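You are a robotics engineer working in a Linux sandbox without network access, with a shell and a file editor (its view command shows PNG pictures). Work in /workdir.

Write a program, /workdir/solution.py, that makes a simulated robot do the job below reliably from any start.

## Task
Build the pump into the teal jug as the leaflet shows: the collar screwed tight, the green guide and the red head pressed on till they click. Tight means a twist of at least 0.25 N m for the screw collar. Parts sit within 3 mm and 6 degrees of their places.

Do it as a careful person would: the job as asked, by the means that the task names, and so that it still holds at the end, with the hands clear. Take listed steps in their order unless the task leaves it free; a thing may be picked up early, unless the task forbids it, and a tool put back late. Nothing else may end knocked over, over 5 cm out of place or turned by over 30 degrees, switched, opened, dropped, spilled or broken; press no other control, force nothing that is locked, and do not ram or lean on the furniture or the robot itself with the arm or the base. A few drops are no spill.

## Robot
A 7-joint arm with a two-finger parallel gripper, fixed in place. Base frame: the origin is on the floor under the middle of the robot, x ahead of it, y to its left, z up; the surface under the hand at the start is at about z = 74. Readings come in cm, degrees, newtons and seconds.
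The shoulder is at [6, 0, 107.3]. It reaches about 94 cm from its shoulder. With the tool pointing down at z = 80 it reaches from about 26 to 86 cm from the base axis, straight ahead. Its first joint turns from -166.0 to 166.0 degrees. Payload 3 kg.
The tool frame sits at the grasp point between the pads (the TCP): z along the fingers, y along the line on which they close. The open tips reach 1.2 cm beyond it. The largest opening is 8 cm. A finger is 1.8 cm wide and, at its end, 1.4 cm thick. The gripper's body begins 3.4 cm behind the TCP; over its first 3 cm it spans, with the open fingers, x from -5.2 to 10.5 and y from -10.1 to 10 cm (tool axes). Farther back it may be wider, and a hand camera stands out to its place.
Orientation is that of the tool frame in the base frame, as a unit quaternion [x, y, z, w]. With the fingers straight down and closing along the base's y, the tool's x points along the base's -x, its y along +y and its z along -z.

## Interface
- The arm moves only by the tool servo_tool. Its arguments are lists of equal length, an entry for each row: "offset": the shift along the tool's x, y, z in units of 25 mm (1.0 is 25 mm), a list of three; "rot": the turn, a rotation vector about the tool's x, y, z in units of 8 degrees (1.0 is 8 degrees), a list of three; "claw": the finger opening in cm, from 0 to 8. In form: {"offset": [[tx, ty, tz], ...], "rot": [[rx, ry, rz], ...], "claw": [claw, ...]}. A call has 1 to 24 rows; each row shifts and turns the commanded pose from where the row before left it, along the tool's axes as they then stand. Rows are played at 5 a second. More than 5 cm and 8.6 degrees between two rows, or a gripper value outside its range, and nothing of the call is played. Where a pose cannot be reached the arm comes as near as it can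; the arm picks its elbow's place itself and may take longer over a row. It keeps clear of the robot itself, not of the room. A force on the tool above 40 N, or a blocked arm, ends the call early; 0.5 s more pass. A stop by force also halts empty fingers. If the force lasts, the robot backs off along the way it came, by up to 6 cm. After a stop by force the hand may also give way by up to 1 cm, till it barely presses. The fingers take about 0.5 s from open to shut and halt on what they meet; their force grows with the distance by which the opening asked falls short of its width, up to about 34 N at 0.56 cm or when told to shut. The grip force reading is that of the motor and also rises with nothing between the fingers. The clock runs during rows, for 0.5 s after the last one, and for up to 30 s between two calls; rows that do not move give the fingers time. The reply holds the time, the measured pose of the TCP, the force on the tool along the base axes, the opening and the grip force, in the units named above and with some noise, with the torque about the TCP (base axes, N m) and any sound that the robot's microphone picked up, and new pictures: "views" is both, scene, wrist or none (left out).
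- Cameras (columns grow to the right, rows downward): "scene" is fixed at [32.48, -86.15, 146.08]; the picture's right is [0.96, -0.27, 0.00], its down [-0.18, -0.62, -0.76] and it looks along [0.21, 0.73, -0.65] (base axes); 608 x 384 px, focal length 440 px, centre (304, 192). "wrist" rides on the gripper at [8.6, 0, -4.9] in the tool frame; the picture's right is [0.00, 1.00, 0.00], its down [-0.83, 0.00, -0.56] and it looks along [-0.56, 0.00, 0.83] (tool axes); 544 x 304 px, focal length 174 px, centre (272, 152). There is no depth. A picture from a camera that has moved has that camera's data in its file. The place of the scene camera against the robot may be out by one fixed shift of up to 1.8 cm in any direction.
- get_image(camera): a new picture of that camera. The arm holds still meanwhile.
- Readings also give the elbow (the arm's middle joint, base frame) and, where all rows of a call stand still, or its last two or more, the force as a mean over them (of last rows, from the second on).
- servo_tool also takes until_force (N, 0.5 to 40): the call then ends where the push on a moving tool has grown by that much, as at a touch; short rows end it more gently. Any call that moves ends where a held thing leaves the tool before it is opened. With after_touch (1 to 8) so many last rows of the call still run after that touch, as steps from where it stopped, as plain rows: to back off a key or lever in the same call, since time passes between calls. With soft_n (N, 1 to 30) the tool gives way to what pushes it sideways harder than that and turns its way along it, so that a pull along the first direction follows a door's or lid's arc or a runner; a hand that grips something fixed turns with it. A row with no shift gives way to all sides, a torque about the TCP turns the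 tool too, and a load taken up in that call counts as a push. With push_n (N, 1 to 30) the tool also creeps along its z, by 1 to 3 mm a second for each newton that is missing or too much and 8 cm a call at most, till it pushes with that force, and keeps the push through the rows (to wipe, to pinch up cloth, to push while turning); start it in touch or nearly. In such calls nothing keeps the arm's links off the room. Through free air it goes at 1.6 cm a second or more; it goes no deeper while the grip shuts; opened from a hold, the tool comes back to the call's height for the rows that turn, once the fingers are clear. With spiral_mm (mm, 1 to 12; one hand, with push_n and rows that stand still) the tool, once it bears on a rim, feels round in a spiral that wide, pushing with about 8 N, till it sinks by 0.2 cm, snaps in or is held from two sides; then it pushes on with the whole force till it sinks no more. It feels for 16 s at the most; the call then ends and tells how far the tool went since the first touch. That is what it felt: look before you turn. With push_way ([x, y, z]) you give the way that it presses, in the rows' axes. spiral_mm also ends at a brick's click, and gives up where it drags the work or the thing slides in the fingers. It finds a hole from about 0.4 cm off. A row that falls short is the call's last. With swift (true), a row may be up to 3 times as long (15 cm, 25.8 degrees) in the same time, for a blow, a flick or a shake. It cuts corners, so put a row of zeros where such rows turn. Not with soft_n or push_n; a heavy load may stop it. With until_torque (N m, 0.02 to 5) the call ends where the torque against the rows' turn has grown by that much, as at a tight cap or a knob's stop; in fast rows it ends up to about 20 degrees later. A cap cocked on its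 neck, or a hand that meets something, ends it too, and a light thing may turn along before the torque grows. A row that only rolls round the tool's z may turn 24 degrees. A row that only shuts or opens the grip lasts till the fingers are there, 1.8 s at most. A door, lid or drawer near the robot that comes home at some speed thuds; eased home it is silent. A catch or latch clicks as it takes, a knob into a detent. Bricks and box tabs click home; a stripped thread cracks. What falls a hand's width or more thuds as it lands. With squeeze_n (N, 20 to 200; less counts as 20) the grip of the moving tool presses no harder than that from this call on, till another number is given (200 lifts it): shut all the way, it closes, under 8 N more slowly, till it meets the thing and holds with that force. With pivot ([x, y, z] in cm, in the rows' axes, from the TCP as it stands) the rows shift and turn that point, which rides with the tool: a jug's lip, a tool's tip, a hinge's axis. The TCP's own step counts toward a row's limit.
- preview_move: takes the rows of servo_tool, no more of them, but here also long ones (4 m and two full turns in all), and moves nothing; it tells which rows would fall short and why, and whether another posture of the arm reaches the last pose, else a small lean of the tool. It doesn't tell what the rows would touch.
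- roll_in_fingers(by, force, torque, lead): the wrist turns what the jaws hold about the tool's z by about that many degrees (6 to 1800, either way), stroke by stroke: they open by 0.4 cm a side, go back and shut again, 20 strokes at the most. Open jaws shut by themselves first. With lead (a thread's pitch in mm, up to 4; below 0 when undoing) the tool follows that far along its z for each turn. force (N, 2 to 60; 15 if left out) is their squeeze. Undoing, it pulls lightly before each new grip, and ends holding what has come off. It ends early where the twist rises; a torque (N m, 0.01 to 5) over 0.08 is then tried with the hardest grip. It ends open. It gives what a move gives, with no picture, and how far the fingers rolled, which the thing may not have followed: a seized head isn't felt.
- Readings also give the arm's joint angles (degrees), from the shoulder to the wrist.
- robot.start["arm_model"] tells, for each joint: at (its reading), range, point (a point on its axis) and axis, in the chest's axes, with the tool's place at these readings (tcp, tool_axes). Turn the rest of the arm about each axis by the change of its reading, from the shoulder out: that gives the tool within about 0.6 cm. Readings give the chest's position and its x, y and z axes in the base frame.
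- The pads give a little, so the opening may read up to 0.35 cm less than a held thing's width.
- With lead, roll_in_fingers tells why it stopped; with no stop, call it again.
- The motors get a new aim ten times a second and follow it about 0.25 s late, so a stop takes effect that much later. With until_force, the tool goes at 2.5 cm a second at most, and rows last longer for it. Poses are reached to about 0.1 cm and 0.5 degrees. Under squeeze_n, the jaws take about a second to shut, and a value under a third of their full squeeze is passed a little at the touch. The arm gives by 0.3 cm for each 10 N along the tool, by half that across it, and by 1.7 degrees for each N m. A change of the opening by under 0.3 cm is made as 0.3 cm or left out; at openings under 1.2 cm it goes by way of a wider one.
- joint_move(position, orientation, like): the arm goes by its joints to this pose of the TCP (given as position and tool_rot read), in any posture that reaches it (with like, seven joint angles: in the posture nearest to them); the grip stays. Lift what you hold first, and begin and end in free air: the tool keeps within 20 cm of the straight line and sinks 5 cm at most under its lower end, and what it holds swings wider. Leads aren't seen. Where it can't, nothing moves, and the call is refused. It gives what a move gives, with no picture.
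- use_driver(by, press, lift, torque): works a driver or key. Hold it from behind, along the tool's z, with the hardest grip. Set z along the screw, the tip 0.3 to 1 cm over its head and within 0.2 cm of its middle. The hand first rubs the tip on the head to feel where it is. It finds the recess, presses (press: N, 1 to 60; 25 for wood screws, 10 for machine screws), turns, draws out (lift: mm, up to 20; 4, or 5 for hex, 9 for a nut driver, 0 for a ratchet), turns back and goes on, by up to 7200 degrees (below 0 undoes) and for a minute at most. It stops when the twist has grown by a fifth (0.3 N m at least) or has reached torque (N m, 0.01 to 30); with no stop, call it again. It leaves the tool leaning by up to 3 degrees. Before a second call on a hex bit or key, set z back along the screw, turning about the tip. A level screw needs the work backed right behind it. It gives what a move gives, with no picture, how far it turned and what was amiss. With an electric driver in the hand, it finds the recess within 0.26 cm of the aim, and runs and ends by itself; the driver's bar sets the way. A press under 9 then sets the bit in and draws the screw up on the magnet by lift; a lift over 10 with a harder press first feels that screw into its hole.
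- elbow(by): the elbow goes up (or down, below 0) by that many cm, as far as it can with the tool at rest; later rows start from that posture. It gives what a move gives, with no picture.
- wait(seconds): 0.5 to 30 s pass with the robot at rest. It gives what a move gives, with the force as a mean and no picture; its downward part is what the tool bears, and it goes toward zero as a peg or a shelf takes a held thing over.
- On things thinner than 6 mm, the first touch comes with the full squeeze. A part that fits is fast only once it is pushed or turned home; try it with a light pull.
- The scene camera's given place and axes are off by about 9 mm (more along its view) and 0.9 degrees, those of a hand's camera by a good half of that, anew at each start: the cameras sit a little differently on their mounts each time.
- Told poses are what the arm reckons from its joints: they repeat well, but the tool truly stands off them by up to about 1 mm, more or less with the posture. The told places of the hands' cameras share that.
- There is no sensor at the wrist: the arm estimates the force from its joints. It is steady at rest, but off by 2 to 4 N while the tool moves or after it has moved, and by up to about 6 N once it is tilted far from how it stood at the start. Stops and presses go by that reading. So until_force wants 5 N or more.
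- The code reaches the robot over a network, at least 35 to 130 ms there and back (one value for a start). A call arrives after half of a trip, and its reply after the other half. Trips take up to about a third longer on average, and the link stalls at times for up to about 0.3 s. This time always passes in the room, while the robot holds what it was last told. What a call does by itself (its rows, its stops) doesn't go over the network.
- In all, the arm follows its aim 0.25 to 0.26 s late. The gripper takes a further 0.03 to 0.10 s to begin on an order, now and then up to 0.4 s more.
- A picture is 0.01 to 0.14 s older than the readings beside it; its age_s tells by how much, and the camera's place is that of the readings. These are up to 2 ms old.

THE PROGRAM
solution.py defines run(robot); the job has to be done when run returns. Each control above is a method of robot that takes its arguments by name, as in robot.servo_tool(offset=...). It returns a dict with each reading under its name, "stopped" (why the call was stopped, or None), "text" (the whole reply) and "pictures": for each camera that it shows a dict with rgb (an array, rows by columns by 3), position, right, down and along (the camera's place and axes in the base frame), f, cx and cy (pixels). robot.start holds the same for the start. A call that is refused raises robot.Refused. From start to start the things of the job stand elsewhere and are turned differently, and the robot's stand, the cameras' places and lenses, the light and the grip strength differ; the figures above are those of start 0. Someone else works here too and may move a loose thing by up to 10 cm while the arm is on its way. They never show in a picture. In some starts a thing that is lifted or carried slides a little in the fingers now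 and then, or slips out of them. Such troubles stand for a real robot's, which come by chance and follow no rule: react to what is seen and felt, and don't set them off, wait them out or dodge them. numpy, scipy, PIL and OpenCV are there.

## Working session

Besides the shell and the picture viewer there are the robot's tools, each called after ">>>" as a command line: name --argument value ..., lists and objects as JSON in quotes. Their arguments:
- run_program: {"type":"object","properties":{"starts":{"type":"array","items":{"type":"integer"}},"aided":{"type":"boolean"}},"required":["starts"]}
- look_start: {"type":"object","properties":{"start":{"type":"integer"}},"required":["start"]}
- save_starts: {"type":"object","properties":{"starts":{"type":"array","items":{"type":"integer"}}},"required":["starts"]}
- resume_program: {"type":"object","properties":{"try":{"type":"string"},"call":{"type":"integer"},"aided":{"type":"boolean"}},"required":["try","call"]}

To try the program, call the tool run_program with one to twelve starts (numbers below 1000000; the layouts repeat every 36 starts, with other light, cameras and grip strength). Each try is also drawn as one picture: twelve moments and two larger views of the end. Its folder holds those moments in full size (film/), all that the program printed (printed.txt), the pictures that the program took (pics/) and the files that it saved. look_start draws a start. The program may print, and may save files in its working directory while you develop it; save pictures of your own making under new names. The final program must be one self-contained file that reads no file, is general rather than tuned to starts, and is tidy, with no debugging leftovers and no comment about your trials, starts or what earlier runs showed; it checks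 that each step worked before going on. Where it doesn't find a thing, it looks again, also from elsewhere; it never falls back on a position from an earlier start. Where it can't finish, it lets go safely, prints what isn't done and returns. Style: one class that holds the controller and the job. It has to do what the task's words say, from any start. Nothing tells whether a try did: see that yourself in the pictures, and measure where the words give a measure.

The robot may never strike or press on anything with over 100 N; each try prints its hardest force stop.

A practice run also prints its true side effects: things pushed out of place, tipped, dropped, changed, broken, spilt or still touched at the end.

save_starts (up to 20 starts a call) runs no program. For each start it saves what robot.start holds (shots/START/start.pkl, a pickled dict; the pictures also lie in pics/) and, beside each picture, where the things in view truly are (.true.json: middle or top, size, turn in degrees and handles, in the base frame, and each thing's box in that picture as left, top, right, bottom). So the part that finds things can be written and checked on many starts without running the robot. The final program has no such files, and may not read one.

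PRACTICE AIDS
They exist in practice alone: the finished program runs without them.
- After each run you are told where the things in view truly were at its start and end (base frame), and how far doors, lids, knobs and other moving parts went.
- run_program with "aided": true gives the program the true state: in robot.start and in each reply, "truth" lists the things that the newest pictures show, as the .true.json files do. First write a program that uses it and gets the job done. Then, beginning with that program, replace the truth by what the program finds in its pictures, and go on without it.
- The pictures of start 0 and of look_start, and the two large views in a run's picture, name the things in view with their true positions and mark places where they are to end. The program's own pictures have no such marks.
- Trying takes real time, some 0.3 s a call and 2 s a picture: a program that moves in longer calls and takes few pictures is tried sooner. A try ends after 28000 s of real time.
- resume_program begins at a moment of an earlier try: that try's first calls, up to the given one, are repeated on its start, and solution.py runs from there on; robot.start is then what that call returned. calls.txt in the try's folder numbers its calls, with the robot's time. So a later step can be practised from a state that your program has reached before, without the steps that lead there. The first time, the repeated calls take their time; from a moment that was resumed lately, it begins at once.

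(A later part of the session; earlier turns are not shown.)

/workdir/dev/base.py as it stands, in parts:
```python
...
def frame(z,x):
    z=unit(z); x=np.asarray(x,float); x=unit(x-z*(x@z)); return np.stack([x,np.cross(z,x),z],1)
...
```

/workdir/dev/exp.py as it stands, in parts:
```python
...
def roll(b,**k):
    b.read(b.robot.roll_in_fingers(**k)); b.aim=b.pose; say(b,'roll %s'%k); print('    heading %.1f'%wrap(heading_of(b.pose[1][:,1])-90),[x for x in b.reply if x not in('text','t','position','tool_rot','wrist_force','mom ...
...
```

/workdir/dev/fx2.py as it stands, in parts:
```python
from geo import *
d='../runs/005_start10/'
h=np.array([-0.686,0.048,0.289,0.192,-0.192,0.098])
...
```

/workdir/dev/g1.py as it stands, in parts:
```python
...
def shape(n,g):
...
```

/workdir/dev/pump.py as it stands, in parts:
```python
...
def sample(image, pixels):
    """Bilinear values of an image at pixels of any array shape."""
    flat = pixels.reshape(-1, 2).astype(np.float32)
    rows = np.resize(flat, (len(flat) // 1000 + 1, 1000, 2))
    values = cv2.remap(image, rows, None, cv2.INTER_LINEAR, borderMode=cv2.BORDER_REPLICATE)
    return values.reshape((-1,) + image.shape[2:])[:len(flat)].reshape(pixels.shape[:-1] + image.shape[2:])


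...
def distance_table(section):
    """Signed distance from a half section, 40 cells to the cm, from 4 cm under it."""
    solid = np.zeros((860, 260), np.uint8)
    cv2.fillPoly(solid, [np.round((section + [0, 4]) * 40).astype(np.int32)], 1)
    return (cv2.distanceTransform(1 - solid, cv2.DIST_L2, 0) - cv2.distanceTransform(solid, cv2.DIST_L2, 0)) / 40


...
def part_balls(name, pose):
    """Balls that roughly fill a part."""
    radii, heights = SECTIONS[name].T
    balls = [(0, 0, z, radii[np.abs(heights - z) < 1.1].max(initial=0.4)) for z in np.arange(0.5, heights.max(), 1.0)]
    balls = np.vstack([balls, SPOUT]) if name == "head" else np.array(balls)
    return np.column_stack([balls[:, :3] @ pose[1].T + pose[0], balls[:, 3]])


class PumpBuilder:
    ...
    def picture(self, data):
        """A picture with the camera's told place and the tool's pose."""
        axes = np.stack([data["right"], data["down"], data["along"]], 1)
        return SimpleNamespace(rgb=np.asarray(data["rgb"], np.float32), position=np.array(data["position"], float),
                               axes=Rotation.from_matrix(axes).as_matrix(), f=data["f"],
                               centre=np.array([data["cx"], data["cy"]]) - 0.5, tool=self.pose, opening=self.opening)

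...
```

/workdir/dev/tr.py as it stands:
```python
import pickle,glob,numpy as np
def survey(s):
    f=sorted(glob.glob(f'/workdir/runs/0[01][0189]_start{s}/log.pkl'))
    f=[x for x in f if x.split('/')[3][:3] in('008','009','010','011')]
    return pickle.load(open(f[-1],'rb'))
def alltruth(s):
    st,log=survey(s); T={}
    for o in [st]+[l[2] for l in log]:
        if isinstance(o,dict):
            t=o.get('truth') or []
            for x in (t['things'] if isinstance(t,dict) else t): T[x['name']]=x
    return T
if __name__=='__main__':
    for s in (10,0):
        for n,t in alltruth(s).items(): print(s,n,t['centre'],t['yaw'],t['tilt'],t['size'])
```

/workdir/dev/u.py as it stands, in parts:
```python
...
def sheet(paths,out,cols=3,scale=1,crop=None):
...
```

View /workdir/dev/m.png

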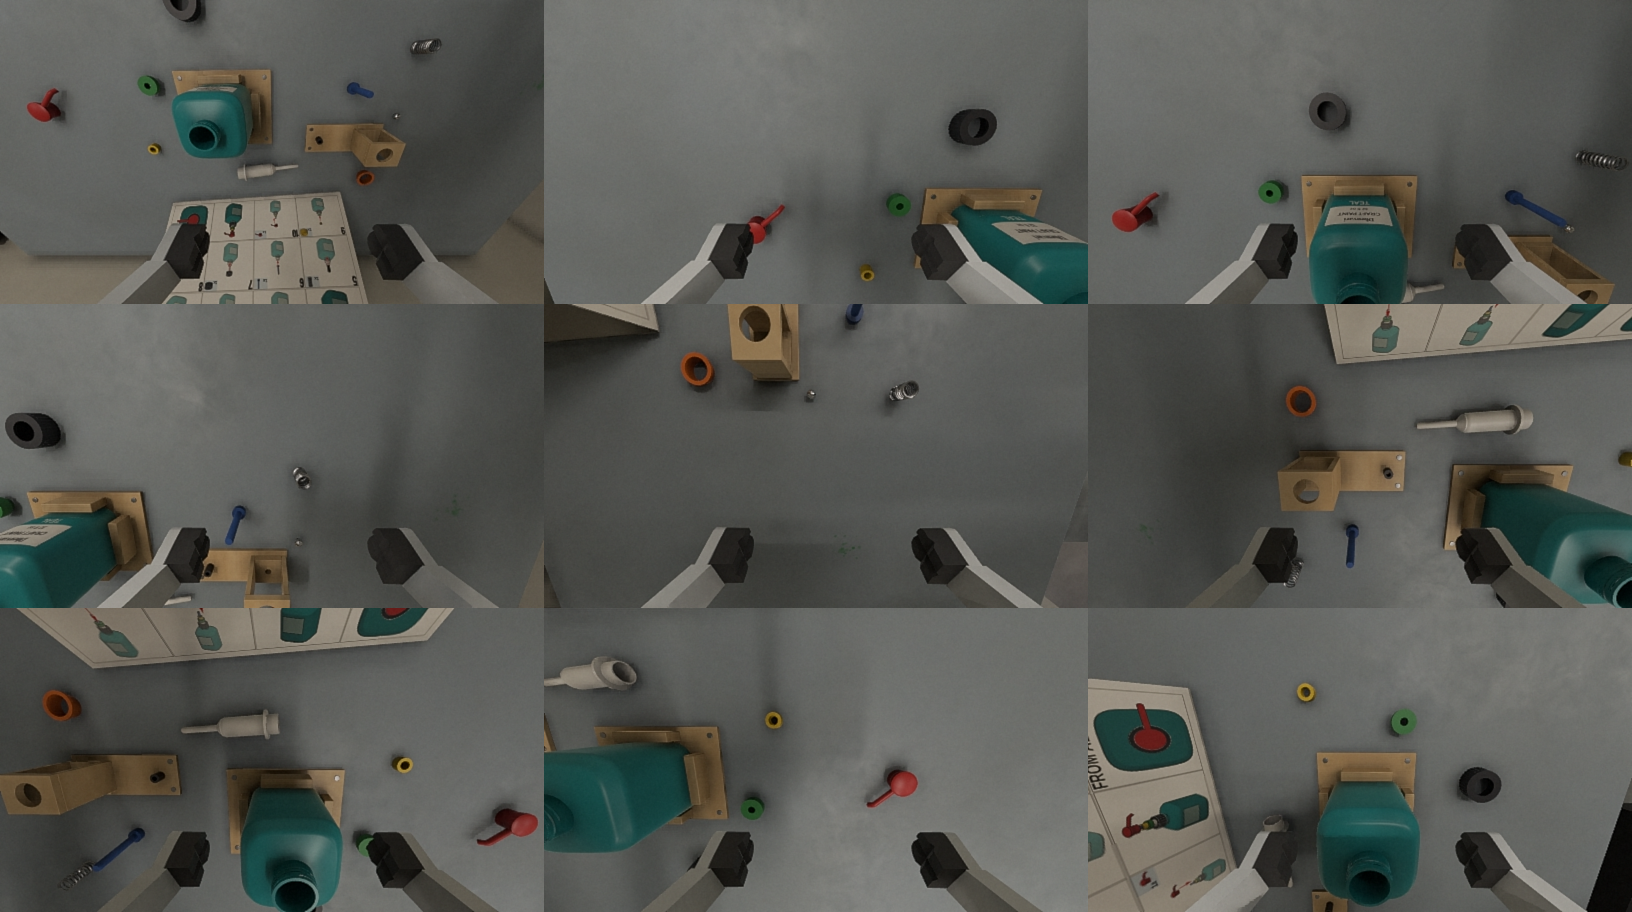

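```bash
cd /workdir/dev; ls ../runs/005_start10/*.png ../runs/02[789]*/*.png ../runs/030*/*.png ../runs/01[2568]*/*.png ../runs/02[01]*/*.png | grep -v film | sed 's#../runs/##' | tr '\n' ' '; python - <<'E'
from u import *
import glob
ims=[]
for n,c in (('head_a',(200,20,400,170)),('head_b',(150,0,350,150))):
    ims.append(np.array(Image.open(f'../runs/005_start10/{n}.png').convert('RGB')))
for p in sorted(glob.glob('../runs/030*/e*.png'))+sorted(glob.glob('../runs/029*/head*.png')): ims.append(np.array(Image.open(p).convert('RGB')))
sheet([(255*(m/255.)**.7).astype('uint8') for m in ims[:6]],'m.png',cols=2,scale=1.45)
E
```

```text
005_start10/barrel_a.png 005_start10/barrel_b.png 005_start10/collar_a.png 005_start10/collar_b.png 005_start10/guide_a.png 005_start10/head_a.png 005_start10/head_b.png 005_start10/jug_a.png 005_start10/jug_b.png 005_start10/jug_c.png 005_start10/piston_a.png 005_start10/ring_a.png 005_start10/ring_b.png 005_start10/seal_a.png 005_start10/seal_b.png 005_start10/spring_a.png 005_start10/stand_a.png 005_start10/stand_b.png 012_start10/barrel_0.png 012_start10/barrel_1.png 012_start10/barrel_2.png 012_start10/seal_0.png 012_start10/seal_1.png 012_start10/seal_2.png 012_start10/seal_3.png 012_start10/seal_4.png 012_start10/seal_5.png 012_start10/seal_6.png 015_start10/ball_0.png 015_start10/ball_1.png 015_start10/ball_2.png 015_start10/ball_3.png 015_start10/barrel_3.png 015_start10/barrel_4.png 015_start10/barrel_5.png 015_start10/barrel_6.png 015_start10/barrel_7.png 015_start10/piston_0.png 015_start10/piston_1.png 015_start10/piston_2.png 015_start10/piston_3.png 015_start10/piston_4.png 015_start10/spring_0.png 015_start10/spring_1.png 015_start10/spring_2.png 015_start10/spring_3.png 016_start10/c2.png 016_start10/c3.png 016_start10/collar_0.png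 016_start10/collar_1.png 016_start10/p1.png 016_start10/p2.png 018_start10/c0.png 018_start10/c1.png 018_start10/c2.png 018_start10/c3.png 020_start10/c1.png 020_start10/c2.png 020_start10/c3.png 020_start10/c4.png 021_start10/c0.png 021_start10/c1.png 021_start10/c2.png 021_start10/c3.png 021_start10/c4.png 027_start10/g2.png 027_start10/g3.png 027_start10/guide_0.png 027_start10/guide_1.png 028_start10/g4.png 028_start10/head_0.png 028_start10/head_1.png 028_start10/r2.png 028_start10/r3.png 028_start10/r4.png 028_start10/ring_0.png 028_start10/ring_1.png 029_start10/h2.png 029_start10/h3.png 029_start10/head_0.png 029_start10/head_1.png 030_start10/e0.png 030_start10/e1.png 030_start10/e2.png 
```

View /workdir/dev/m.png

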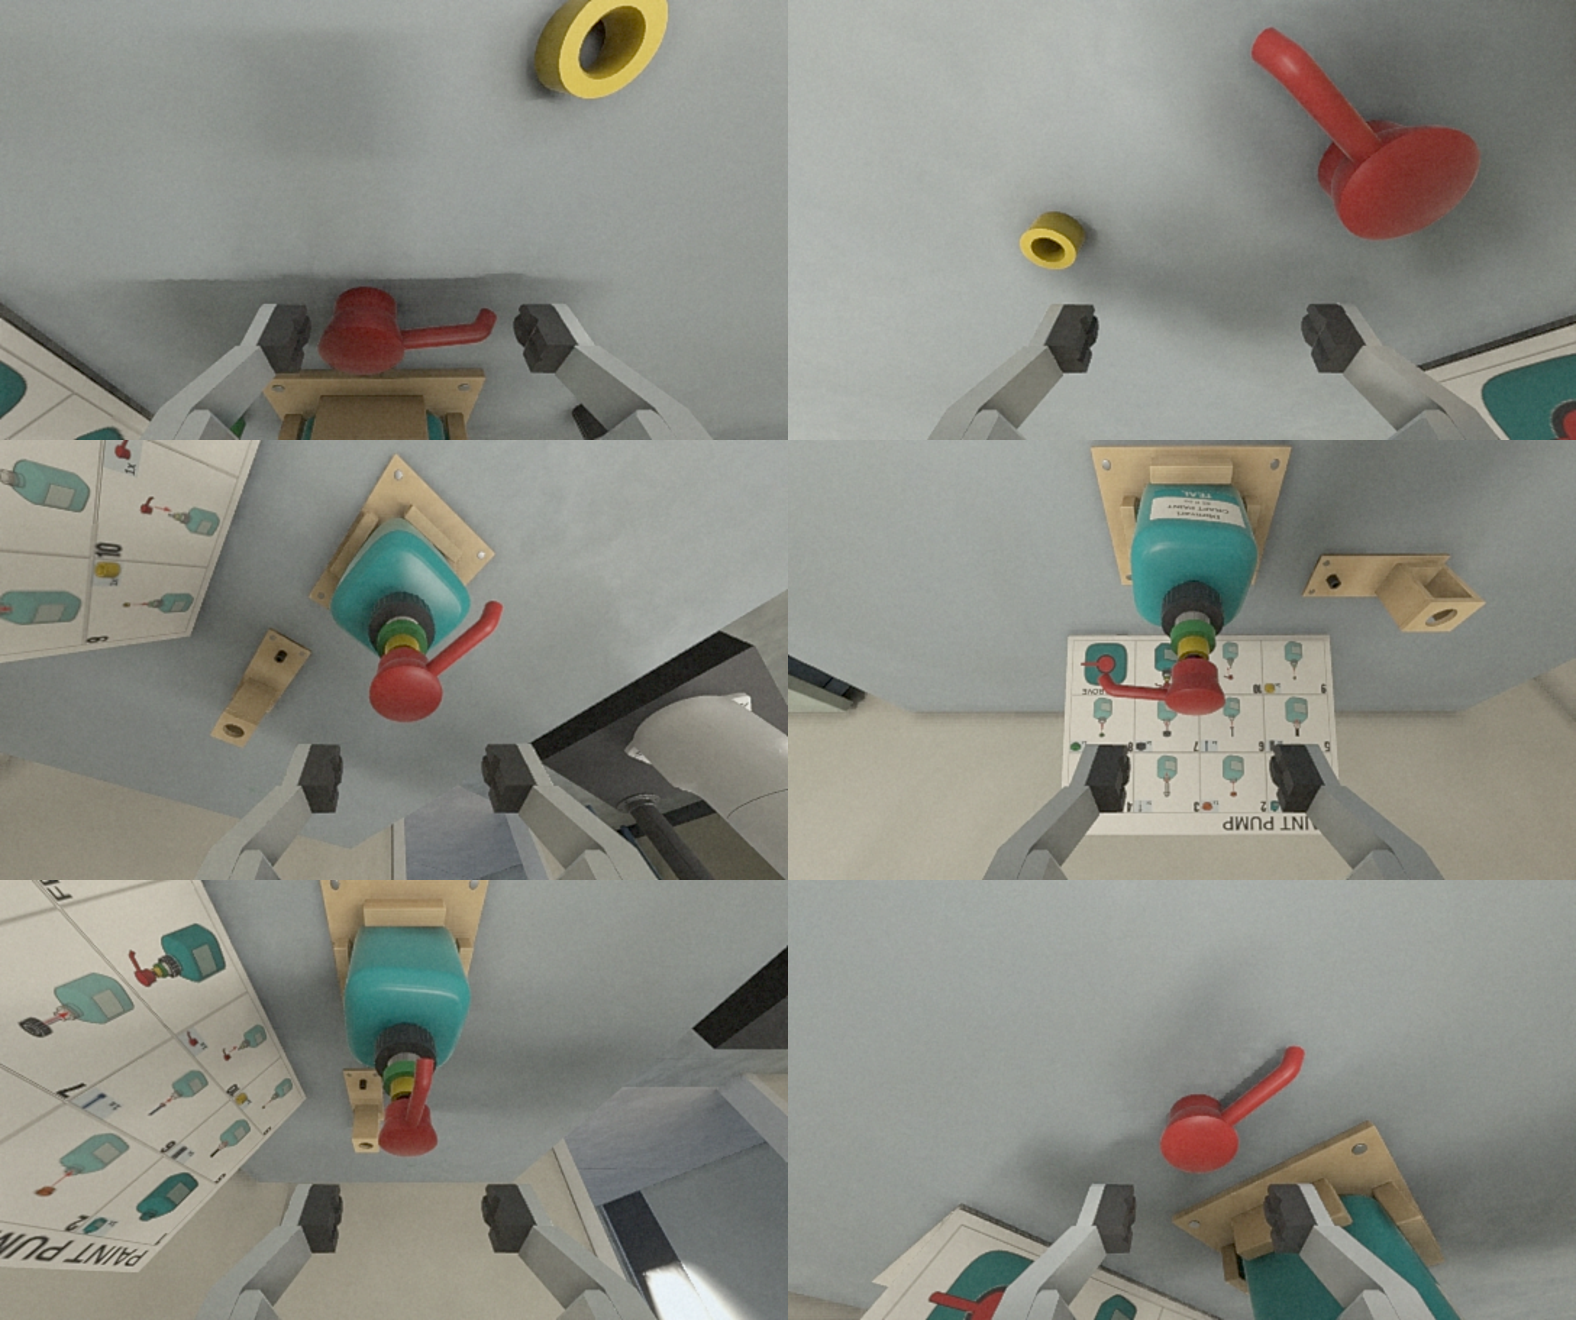

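```bash
cd /workdir; cp -r src src_old; cat > src/a_head.py <<'E'
"""Builds the paint pump into the teal jug, in the order that the leaflet shows.

Lengths are in cm, angles in degrees and forces in N.  A pose is a pair
(position, axes).  The bench frame has its origin on the table under the jug's
neck, x towards the leaflet and y to the left.  A part's frame has its origin
in the middle of the end that points down in the pump, and z along its axis.
"""
from types import SimpleNamespace

import cv2
import numpy as np
from scipy.ndimage import maximum_filter
from scipy.optimize import minimize
from scipy.spatial.transform import Rotation

UP = np.array([0.0, 0.0, 1.0])
EYE = np.eye(3)
TABLE_Z = 74.0
CAMERA_IN_TOOL = np.array([8.6, 0.0, -4.9])

# Fixtures as boxes in the bench frame: x from, x to, y from, y to, height.
PLATES = [(-7, 7, -8.5, 8.5, 0.6), (3, 9, 15.5, 30.5, 0.6)]
BLOCKS = [(-6.2, 6.2, -3.4, 3.4, 3.0), (-3.4, 3.4, -6.2, 6.2, 3.0),
          (3.8, 8.2, 24.3, 30, 7.8), (5.3, 6.7, 17.2, 18.6, 2.4)]
SCREWS = [(x, y) for x in (-5.9, 5.9) for y in (-7.4, 7.4)] + [(3.9, 16.4), (8.1, 16.4)]
JUG_HALF, JUG_CORNER, JUG_SHOULDER, NECK_TOP = 5.0, 2.0, 11.6, 13.4
# The leaflet leans back from the middle of its foot: depth, half width, height.
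LEAFLET = np.array([12.8, 21.2, 27.2])
WALL_X = 37.0


# -------------------------------------------------------------------- geometry

def unit(v):
    return v / np.linalg.norm(v, axis=-1, keepdims=True)


def grid(*axes):
    return np.stack(np.meshgrid(*axes, indexing="ij"), -1).reshape(-1, len(axes)).astype(float)


def wrap(angle):
    return (angle + 180) % 360 - 180


def ramp(value, low, high):
    return np.clip((value - low) / (high - low), 0, 1)


def turn(axis, angle):
    """Rotation matrix (or matrices) about an axis."""
    return Rotation.from_rotvec(np.multiply.outer(angle, axis), degrees=True).as_matrix()


def turn_between(a, b):
    """Rotation vector that carries the axes a onto the axes b."""
    return Rotation.from_matrix(b @ np.swapaxes(a, -1, -2)).as_rotvec(degrees=True)


def heading_of(v):
    return np.degrees(np.arctan2(v[..., 1], v[..., 0]))


def tilt_of(axes):
    return np.degrees(np.arccos(np.clip(axes[..., 2, 2], -1, 1)))


def place(pose, points):
    """Points given in the frame of a pose, in the frame that the pose is given in."""
    return np.asarray(points, float) @ pose[1].T + pose[0]


def local(pose, points):
    return (points - pose[0]) @ pose[1]


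def compose(outer, inner):
    return place(outer, inner[0]), outer[1] @ inner[1]


def relative(outer, pose):
    return local(outer, pose[0]), outer[1].T @ pose[1]


def on_table(x, y, heading):
    return np.array([x, y, TABLE_Z]), turn(UP, heading)


def tool_axes(heading, pitch=0.0):
    """Fingers down, the camera looking along `heading`; `pitch` swings the fingers that way."""
    return turn(UP, heading) @ turn(-EYE[1], pitch) @ np.diag([-1.0, 1, -1])


def box_distance(offsets, half):
    """Signed distance of points from a box with the given half sizes."""
    d = np.abs(offsets) - half
    return np.linalg.norm(np.maximum(d, 0), axis=-1) + np.minimum(d.max(-1), 0)


def box_points(x0, x1, y0, y1, top):
    return grid([x0, x1], [y0, y1], np.linspace(0, top, 4))


def finger_balls(opening):
    """The two fingers as balls (x, y, z, radius) in the tool frame."""
    balls = [(x, y, z, 0.2) for x in (-0.7, 0, 0.7) for y in (0.2, 1.2) for z in (1.0, 0.3, -0.4)]
    balls += [(x, y, z, 0.5) for x in (-0.55, 0.55) for y, z in ((1.4, -1.2), (2.0, -2.1), (2.1, -3), (1.5, -2.8))]
    balls = np.array(balls) + [0, opening / 2, 0, 0]
    return np.vstack([balls, balls * [1, -1, 1, 1]])


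def hand_balls():
    """The gripper's body, the camera and the last link as balls in the tool frame."""
    span = np.linspace(-9.2, 9.2, 17)
    return np.vstack([
        grid([-1.1, 1.1], span, [-4.3], [0.9]), grid([-1.4, 1.4], span[::2], [-5.8], [1.0]),
        grid([-1.5, 1.5], np.linspace(-8.7, 8.7, 9), [-7.6, -9.6], [1.5]),
        grid([-4.7, -3.5], [-1.2, 0, 1.2], [-4.8, -6.2, -7.7], [0.6]),
        grid([9.15], [-0.6, 0.6], [-6.4], [1.7]), [(4, 0, -8.8, 0.9), (5.4, 0, -8.2, 0.9), (6.8, 0, -7.7, 0.9)],
        grid([-1.6, 1.6], [-7], [-12.6], [2.1]), [(0, 6, -12, 1.8), (0, 8.5, -11.5, 1.8)],
        grid([0], [0], [-14.5, -17.5, -21, -24.5], [4.9])])


HAND = hand_balls()
E
cat > src/b_parts.py <<'E'


# -------------------------------------------------------------------- shapes of the parts

def tube(inner, outer, low, high):
    return [(inner, low), (outer, low), (outer, high), (inner, high)]


# Half sections (radius, height) of the round parts, counter-clockwise.
SECTIONS = {name: np.array(section, float) for name, section in {
    "neck": tube(1.6, 1.85, 0, NECK_TOP),
    "seal": [(1.38, 0), (1.5, 0), (1.52, 1.2), (1.85, 1.2), (1.85, 1.5), (1.38, 1.5)],
    "barrel": [(0, 0), (0.41, 0), (0.41, 4.9), (1.275, 5.9), (1.275, 11.45), (1.86, 11.45), (1.86, 11.75),
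               (1.275, 11.75), (1.275, 13.2), (1.1, 13.2), (1.1, 6.2), (0, 6.2)],
    "ball": [(0.65 * np.sin(a), 0.65 - 0.65 * np.cos(a)) for a in np.linspace(0, np.pi, 13)],
    "spring": tube(0.7, 0.92, 0, 4.0),
    "piston": [(0, 0), (1.0, 0), (1.0, 0.95), (0.5, 0.95), (0.5, 6.9), (0.42, 7.0), (0, 7.0)],
    "collar": [(2.0, 0), (2.35, 0), (2.35, 2.0), (1.33, 2.0), (1.33, 1.7), (2.0, 1.7)],
    "guide": [(0.53, 0), (1.05, 0), (1.05, 0.8), (1.6, 0.8), (1.6, 1.7), (0.53, 1.7)],
    "ring": tube(0.65, 1.05, 0, 1.2),
    "head": [(0, 0), (1.4, 0), (1.4, 0.8), (1.8, 2.0), (1.2, 2.3), (0, 2.4)],
}.items()}
SPOUT = np.array([(x, 0, 1.75, 0.38) for x in np.arange(1.5, 5.4, 0.38)] + [(5.55, 0, 1.4, 0.38), (5.7, 0, 1.1, 0.38)])
# The ways in which a part can rest: tilt of its axis, and turn about that axis.
RESTS = {
    "seal": [(0, 0), (180, 0), (74, 0)], "barrel": [(84, 0)], "ball": [(0, 0)], "spring": [(0, 0), (90, 0)],
    "piston": [(0, 0), (95, 0)], "collar": [(0, 0), (180, 0), (90, 0)], "guide": [(0, 0), (180, 0), (90, 0), (56, 0)],
    "ring": [(0, 0), (90, 0)], "head": [(0, 0), (170, 0), (75, 76), (75, -76)],
}


def distance_table(section):
    """Signed distance from a half section, 40 cells to the cm, from 4 cm under it."""
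    solid = np.zeros((860, 260), np.uint8)
    cv2.fillPoly(solid, [np.round((section + [0, 4]) * 40).astype(np.int32)], 1)
    return (cv2.distanceTransform(1 - solid, cv2.DIST_L2, 0) - cv2.distanceTransform(solid, cv2.DIST_L2, 0)) / 40


DISTANCES = {name: distance_table(section) for name, section in SECTIONS.items()}


def sample(image, pixels):
    """Bilinear values of an image at pixels of any array shape."""
    flat = pixels.reshape(-1, 2).astype(np.float32)
    rows = np.resize(flat, (len(flat) // 1000 + 1, 1000, 2))
    values = cv2.remap(image, rows, None, cv2.INTER_LINEAR, borderMode=cv2.BORDER_REPLICATE)
    return values.reshape((-1,) + image.shape[2:])[:len(flat)].reshape(pixels.shape[:-1] + image.shape[2:])


def part_distance(name, p):
    """Signed distance from a part of points in its frame."""
    radius, height = np.hypot(p[..., 0], p[..., 1]), p[..., 2]
    widest, top = SECTIONS[name].max(0)
    distance = np.maximum(sample(DISTANCES[name], np.stack([radius, height + 4], -1) * 40),
                          np.maximum(radius - widest, np.abs(height - top / 2) - top / 2))
    if name == "head":
        for ball in SPOUT:
            distance = np.minimum(distance, np.linalg.norm(p - ball[:3], axis=-1) - ball[3])
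    return distance


def part_balls(name, pose):
    """Balls that roughly fill a part."""
    radii, heights = SECTIONS[name].T
    balls = [(0, 0, z, radii[np.abs(heights - z) < 1.1].max(initial=0.5)) for z in np.arange(0.5, heights.max(), 1.0)]
    balls = np.vstack([balls, SPOUT]) if name == "head" else np.array(balls)
    return np.column_stack([place(pose, balls[:, :3]), balls[:, 3]])


def part_points(name):
    """Points on the rims of a part, in its frame."""
    radius, height = SECTIONS[name].T
    rims = np.column_stack([radius, 0 * radius, height]) @ turn(UP, np.arange(0, 360, 15.0))
    return np.vstack([rims.reshape(-1, 3), SPOUT[:, :3] if name == "head" else np.empty((0, 3))])


def middle_of(name):
    return UP * SECTIONS[name][:, 1].max() / 2


def resting_pose(name, axes, spot):
    """Pose of a part with the given axes that rests with its middle over a spot."""
    return spot - axes @ middle_of(name) * [1, 1, 0] - UP * (part_points(name) @ axes[2]).min(), axes


def outline(name, eye):
    """The edges of a part that show from `eye`, all in the part's frame.

    Gives points, tangents, outward directions across the line of sight, and which points are on the silhouette.
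    """
    section = SECTIONS[name]
    sides = np.roll(section, -1, 0) - section
    normals = unit(sides[:, ::-1] * [1, -1])
    rows = []
    for corner, side, before, after in zip(section, sides, np.roll(normals, 1, 0), normals):
        if corner[0] > 0.01 and before[0] * after[1] > before[1] * after[0]:
            angles = np.linspace(0, 2 * np.pi, int(16 + 18 * corner[0]), endpoint=False)
            towards = np.column_stack([eye[0] * np.cos(angles) + eye[1] * np.sin(angles), 0 * angles + eye[2]]) - corner
            faces = np.sum(towards @ np.transpose([before, after]) > 0, 1)
            shown = (faces == 1) | ((faces == 2) & (before @ after < 0.3))
            rows += [(*corner, *unit(before + after), angle, 0) for angle in angles[shown]]
        count = int(np.linalg.norm(side) / 0.2) + 1
        for spot in corner + np.outer((np.arange(count) + 0.5) / count, side) if after[0] > 0.2 else []:
            cosine = (spot[0] - after[1] * (eye[2] - spot[1]) / after[0]) / (np.hypot(*eye[:2]) + 1e-6)
            if abs(cosine) < 1:
                rows += [(*spot, *after, np.arctan2(eye[1], eye[0]) + way * np.arccos(cosine), 1) for way in (1, -1)]
    radius, height, outward, upward, angle, limb = np.transpose(rows)[..., None]
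    radial = np.hstack([np.cos(angle), np.sin(angle), 0 * angle])
    points, normals = radius * radial + height * UP, outward * radial + upward * UP
    tangents = np.where(limb, outward * UP - upward * radial, np.cross(UP, radial))
    if name == "head":
        centres, along = np.tile(SPOUT[1:-1], (2, 1)), np.tile(unit(SPOUT[2:, :3] - SPOUT[:-2, :3]), (2, 1))
        across = unit(np.cross(along, eye - centres[:, :3])) * np.repeat([1, -1], len(SPOUT) - 2)[:, None]
        points = np.vstack([points, centres[:, :3] + across * centres[:, 3:]])
        tangents, normals = np.vstack([tangents, along]), np.vstack([normals, across])
    sight = unit(eye - points)
    across = unit(np.cross(tangents, sight))
    across *= np.sign((across * normals).sum(1, keepdims=True))
    steps = np.arange(0.08, 6, 0.12)[:, None, None]
    visible = part_distance(name, points + 0.04 * normals + steps * sight).min(0) > 0
    silhouette = part_distance(name, points + 0.12 * across + (2 * steps - 6) * sight).min(0) > 0
    return points[visible], tangents[visible], across[visible], silhouette[visible]


# -------------------------------------------------------------------- pictures

# Colours against the table's grey: hue, spread of the hue and least chroma.
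HUES = {"head": (-4, 16, 0.55), "seal": (-43, 15, 0.7), "ring": (-80, 13, 0.7), "guide": (-136, 20, 0.45),
        "piston": (122, 24, 0.27), "jug": (180, 20, 0.3), "wood": (-57, 18, 0.25)}


def project(picture, points):
    """Pixels (column, row) of points."""
    q = local(picture.camera, points)
    return q[..., :2] / np.maximum(q[..., 2:], 0.1) * picture.f + picture.centre


def blur(image, sigma):
    return cv2.GaussianBlur(image.astype(np.float32), (0, 0), sigma)


def table_grey(rgb):
    """Median colour of the nearly neutral pixels in the middle of a picture."""
    rows, columns = rgb.shape[:2]
    pixels = rgb[rows // 8:3 * rows // 4, columns // 5:4 * columns // 5].reshape(-1, 3) + 4
    return np.median(pixels[np.ptp(pixels, axis=1) < 0.3 * pixels.max(1)], 0)


def background(light, cell):
    """Brightness of what surrounds each pixel, over 15 cells."""
    small = cv2.resize(light, None, fx=1 / cell, fy=1 / cell, interpolation=cv2.INTER_AREA)
    small = cv2.medianBlur(np.clip(small * 50 + 180, 0, 255).astype(np.uint8), 15)
    return (cv2.resize(blur(small, 1), light.shape[::-1]) - 179.5) / 50


def evidence_maps(rgb, grey):
    """For each thing a map of how much the pixels look like it, from 0 to 1."""
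    red, light, blue = np.moveaxis(np.log((blur(rgb, 0.7) + 4) / grey).astype(np.float32), -1, 0)
    hue, chroma = np.degrees(np.arctan2(blue - light, red - light)), np.hypot(blue - light, red - light)
    maps = {name: ramp(chroma, 0.7 * least, least) * ramp(np.abs(wrap(hue - middle)), spread + 8, spread)
            for name, (middle, spread, least) in HUES.items()}
    neutral, relief = ramp(chroma, 0.3, 0.2), light - background(light, 8)
    maps["collar"] = ramp(chroma, 0.45, 0.3) * ramp(relief, -0.2, -0.5)
    maps["barrel"] = neutral * ramp(light - background(light, 4), 0.05, 0.2)
    maps["paper"] = ramp(chroma, 0.35, 0.25) * ramp(light + 2 * (red - blue), 0.25, 0.5)
    maps["ball"] = maps["spring"] = ramp(blur(np.abs(light - blur(light, 2)), 1), 0.02, 0.08) * blur(neutral, 1) ** 4
    return {name: values.astype(np.float32) for name, values in maps.items()}


def uncovered(picture, clouds, margin=2):
    """Mask of the pixels outside the convex hulls of some point clouds, and off the picture's border."""
    mask = np.pad(np.ones(np.subtract(picture.rgb.shape[:2], 2), np.uint8), 1)
    for cloud in clouds:
        cloud = cloud[local(picture.camera, cloud)[:, 2] > 1]
        if len(cloud) > 2:
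            cv2.fillConvexPoly(mask, cv2.convexHull(np.round(project(picture, cloud)).astype(np.int32)), 0)
    return cv2.erode(mask, np.ones((2 * margin + 1,) * 2, np.uint8)).astype(np.float32)


def finger_clouds(picture):
    """Pad and shank of each finger as they stand in a picture."""
    pad = grid([-0.9, 0.9], [0, 1.4], [1.2, -0.7])
    shank = np.vstack([grid([-1, 1], [0.5, 1.6], [-0.7]), grid([-1.1, 1.1], [0.9, 2.7], [-2.4, -3.4])])
    return [place(picture.tool, (cloud + [0, picture.opening / 2, 0]) * [1, side, 1])
            for cloud in (pad, shank) for side in (1, -1)]


def nearest_edges(rgb, pixels, normals, reach):
    """Offsets along the normals, up to `reach` pixels, of the nearest clear edges, and their strengths."""
    steps = np.arange(-reach - 1, reach + 1.01, 0.25)
    line = pixels[:, None] + normals[:, None] * steps[:, None]
    profile = np.mean([sample(rgb, line + side * normals[:, None, ::-1] * [1, -1]) for side in (-1, 0, 1)], 0)
    slope, steps = np.linalg.norm(profile[:, 4:] - profile[:, :-4], axis=2), steps[2:-2]
    peaks = slope >= maximum_filter(slope, (1, 3))
    best = (peaks * np.minimum(slope, 22) * np.exp(-1.5 * (steps / reach) ** 2))[:, 2:-2].argmax(1) + 2
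    around = np.clip(best[:, None] + np.arange(-4, 5), 0, len(steps) - 1)
    slope = np.take_along_axis(slope, around, 1)
    weights = np.maximum(slope - 0.5 * slope.max(1, keepdims=True), 0) + 1e-9
    return (weights * steps[around]).sum(1) / weights.sum(1), slope.max(1)
E
cat src/a_head.py src/b_parts.py > dev/shapes.py; cd dev; cat > ev.py <<'E'
import sys
from shapes import *
from tr import *
from u import sheet
ims=[]
for s,k in [tuple(map(int,a.split(':'))) for a in sys.argv[1:]]:
    st,log=survey(s); P=[o['pictures']['wrist'] for n,_,o in log if n=='get_image' and 'wrist' in o['pictures']]
    g=table_grey(P[0]['rgb'].astype('f')); rgb=P[k]['rgb'].astype('f')
    if k<0: rgb=st['pictures']['scene']['rgb'].astype('f'); g=table_grey(rgb)
    M=evidence_maps(rgb,g); print(s,g)
    col=dict(head=(255,0,0),seal=(255,130,0),ring=(255,255,0),guide=(0,255,0),piston=(40,80,255),jug=(0,130,130),wood=(120,90,50),paper=(90,90,90))
    ims+=[rgb.astype('uint8'),sum(M[n][...,None]*np.array(c) for n,c in col.items()).clip(0,255).astype('uint8'),(np.stack([M['collar'],M['barrel'],M['ball']],-1)*255).astype('uint8')]
sheet([m[:304] for m in ims],'m.png',cols=3)
E
python ev.py 0:0 0:5 3:2 14:0 27:3
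```

```text
0 [94. 96. 92.]
0 [94. 96. 92.]
3 [142. 136. 126.]
14 [93. 95. 87.]
27 [ 93.  99. 100.]
```

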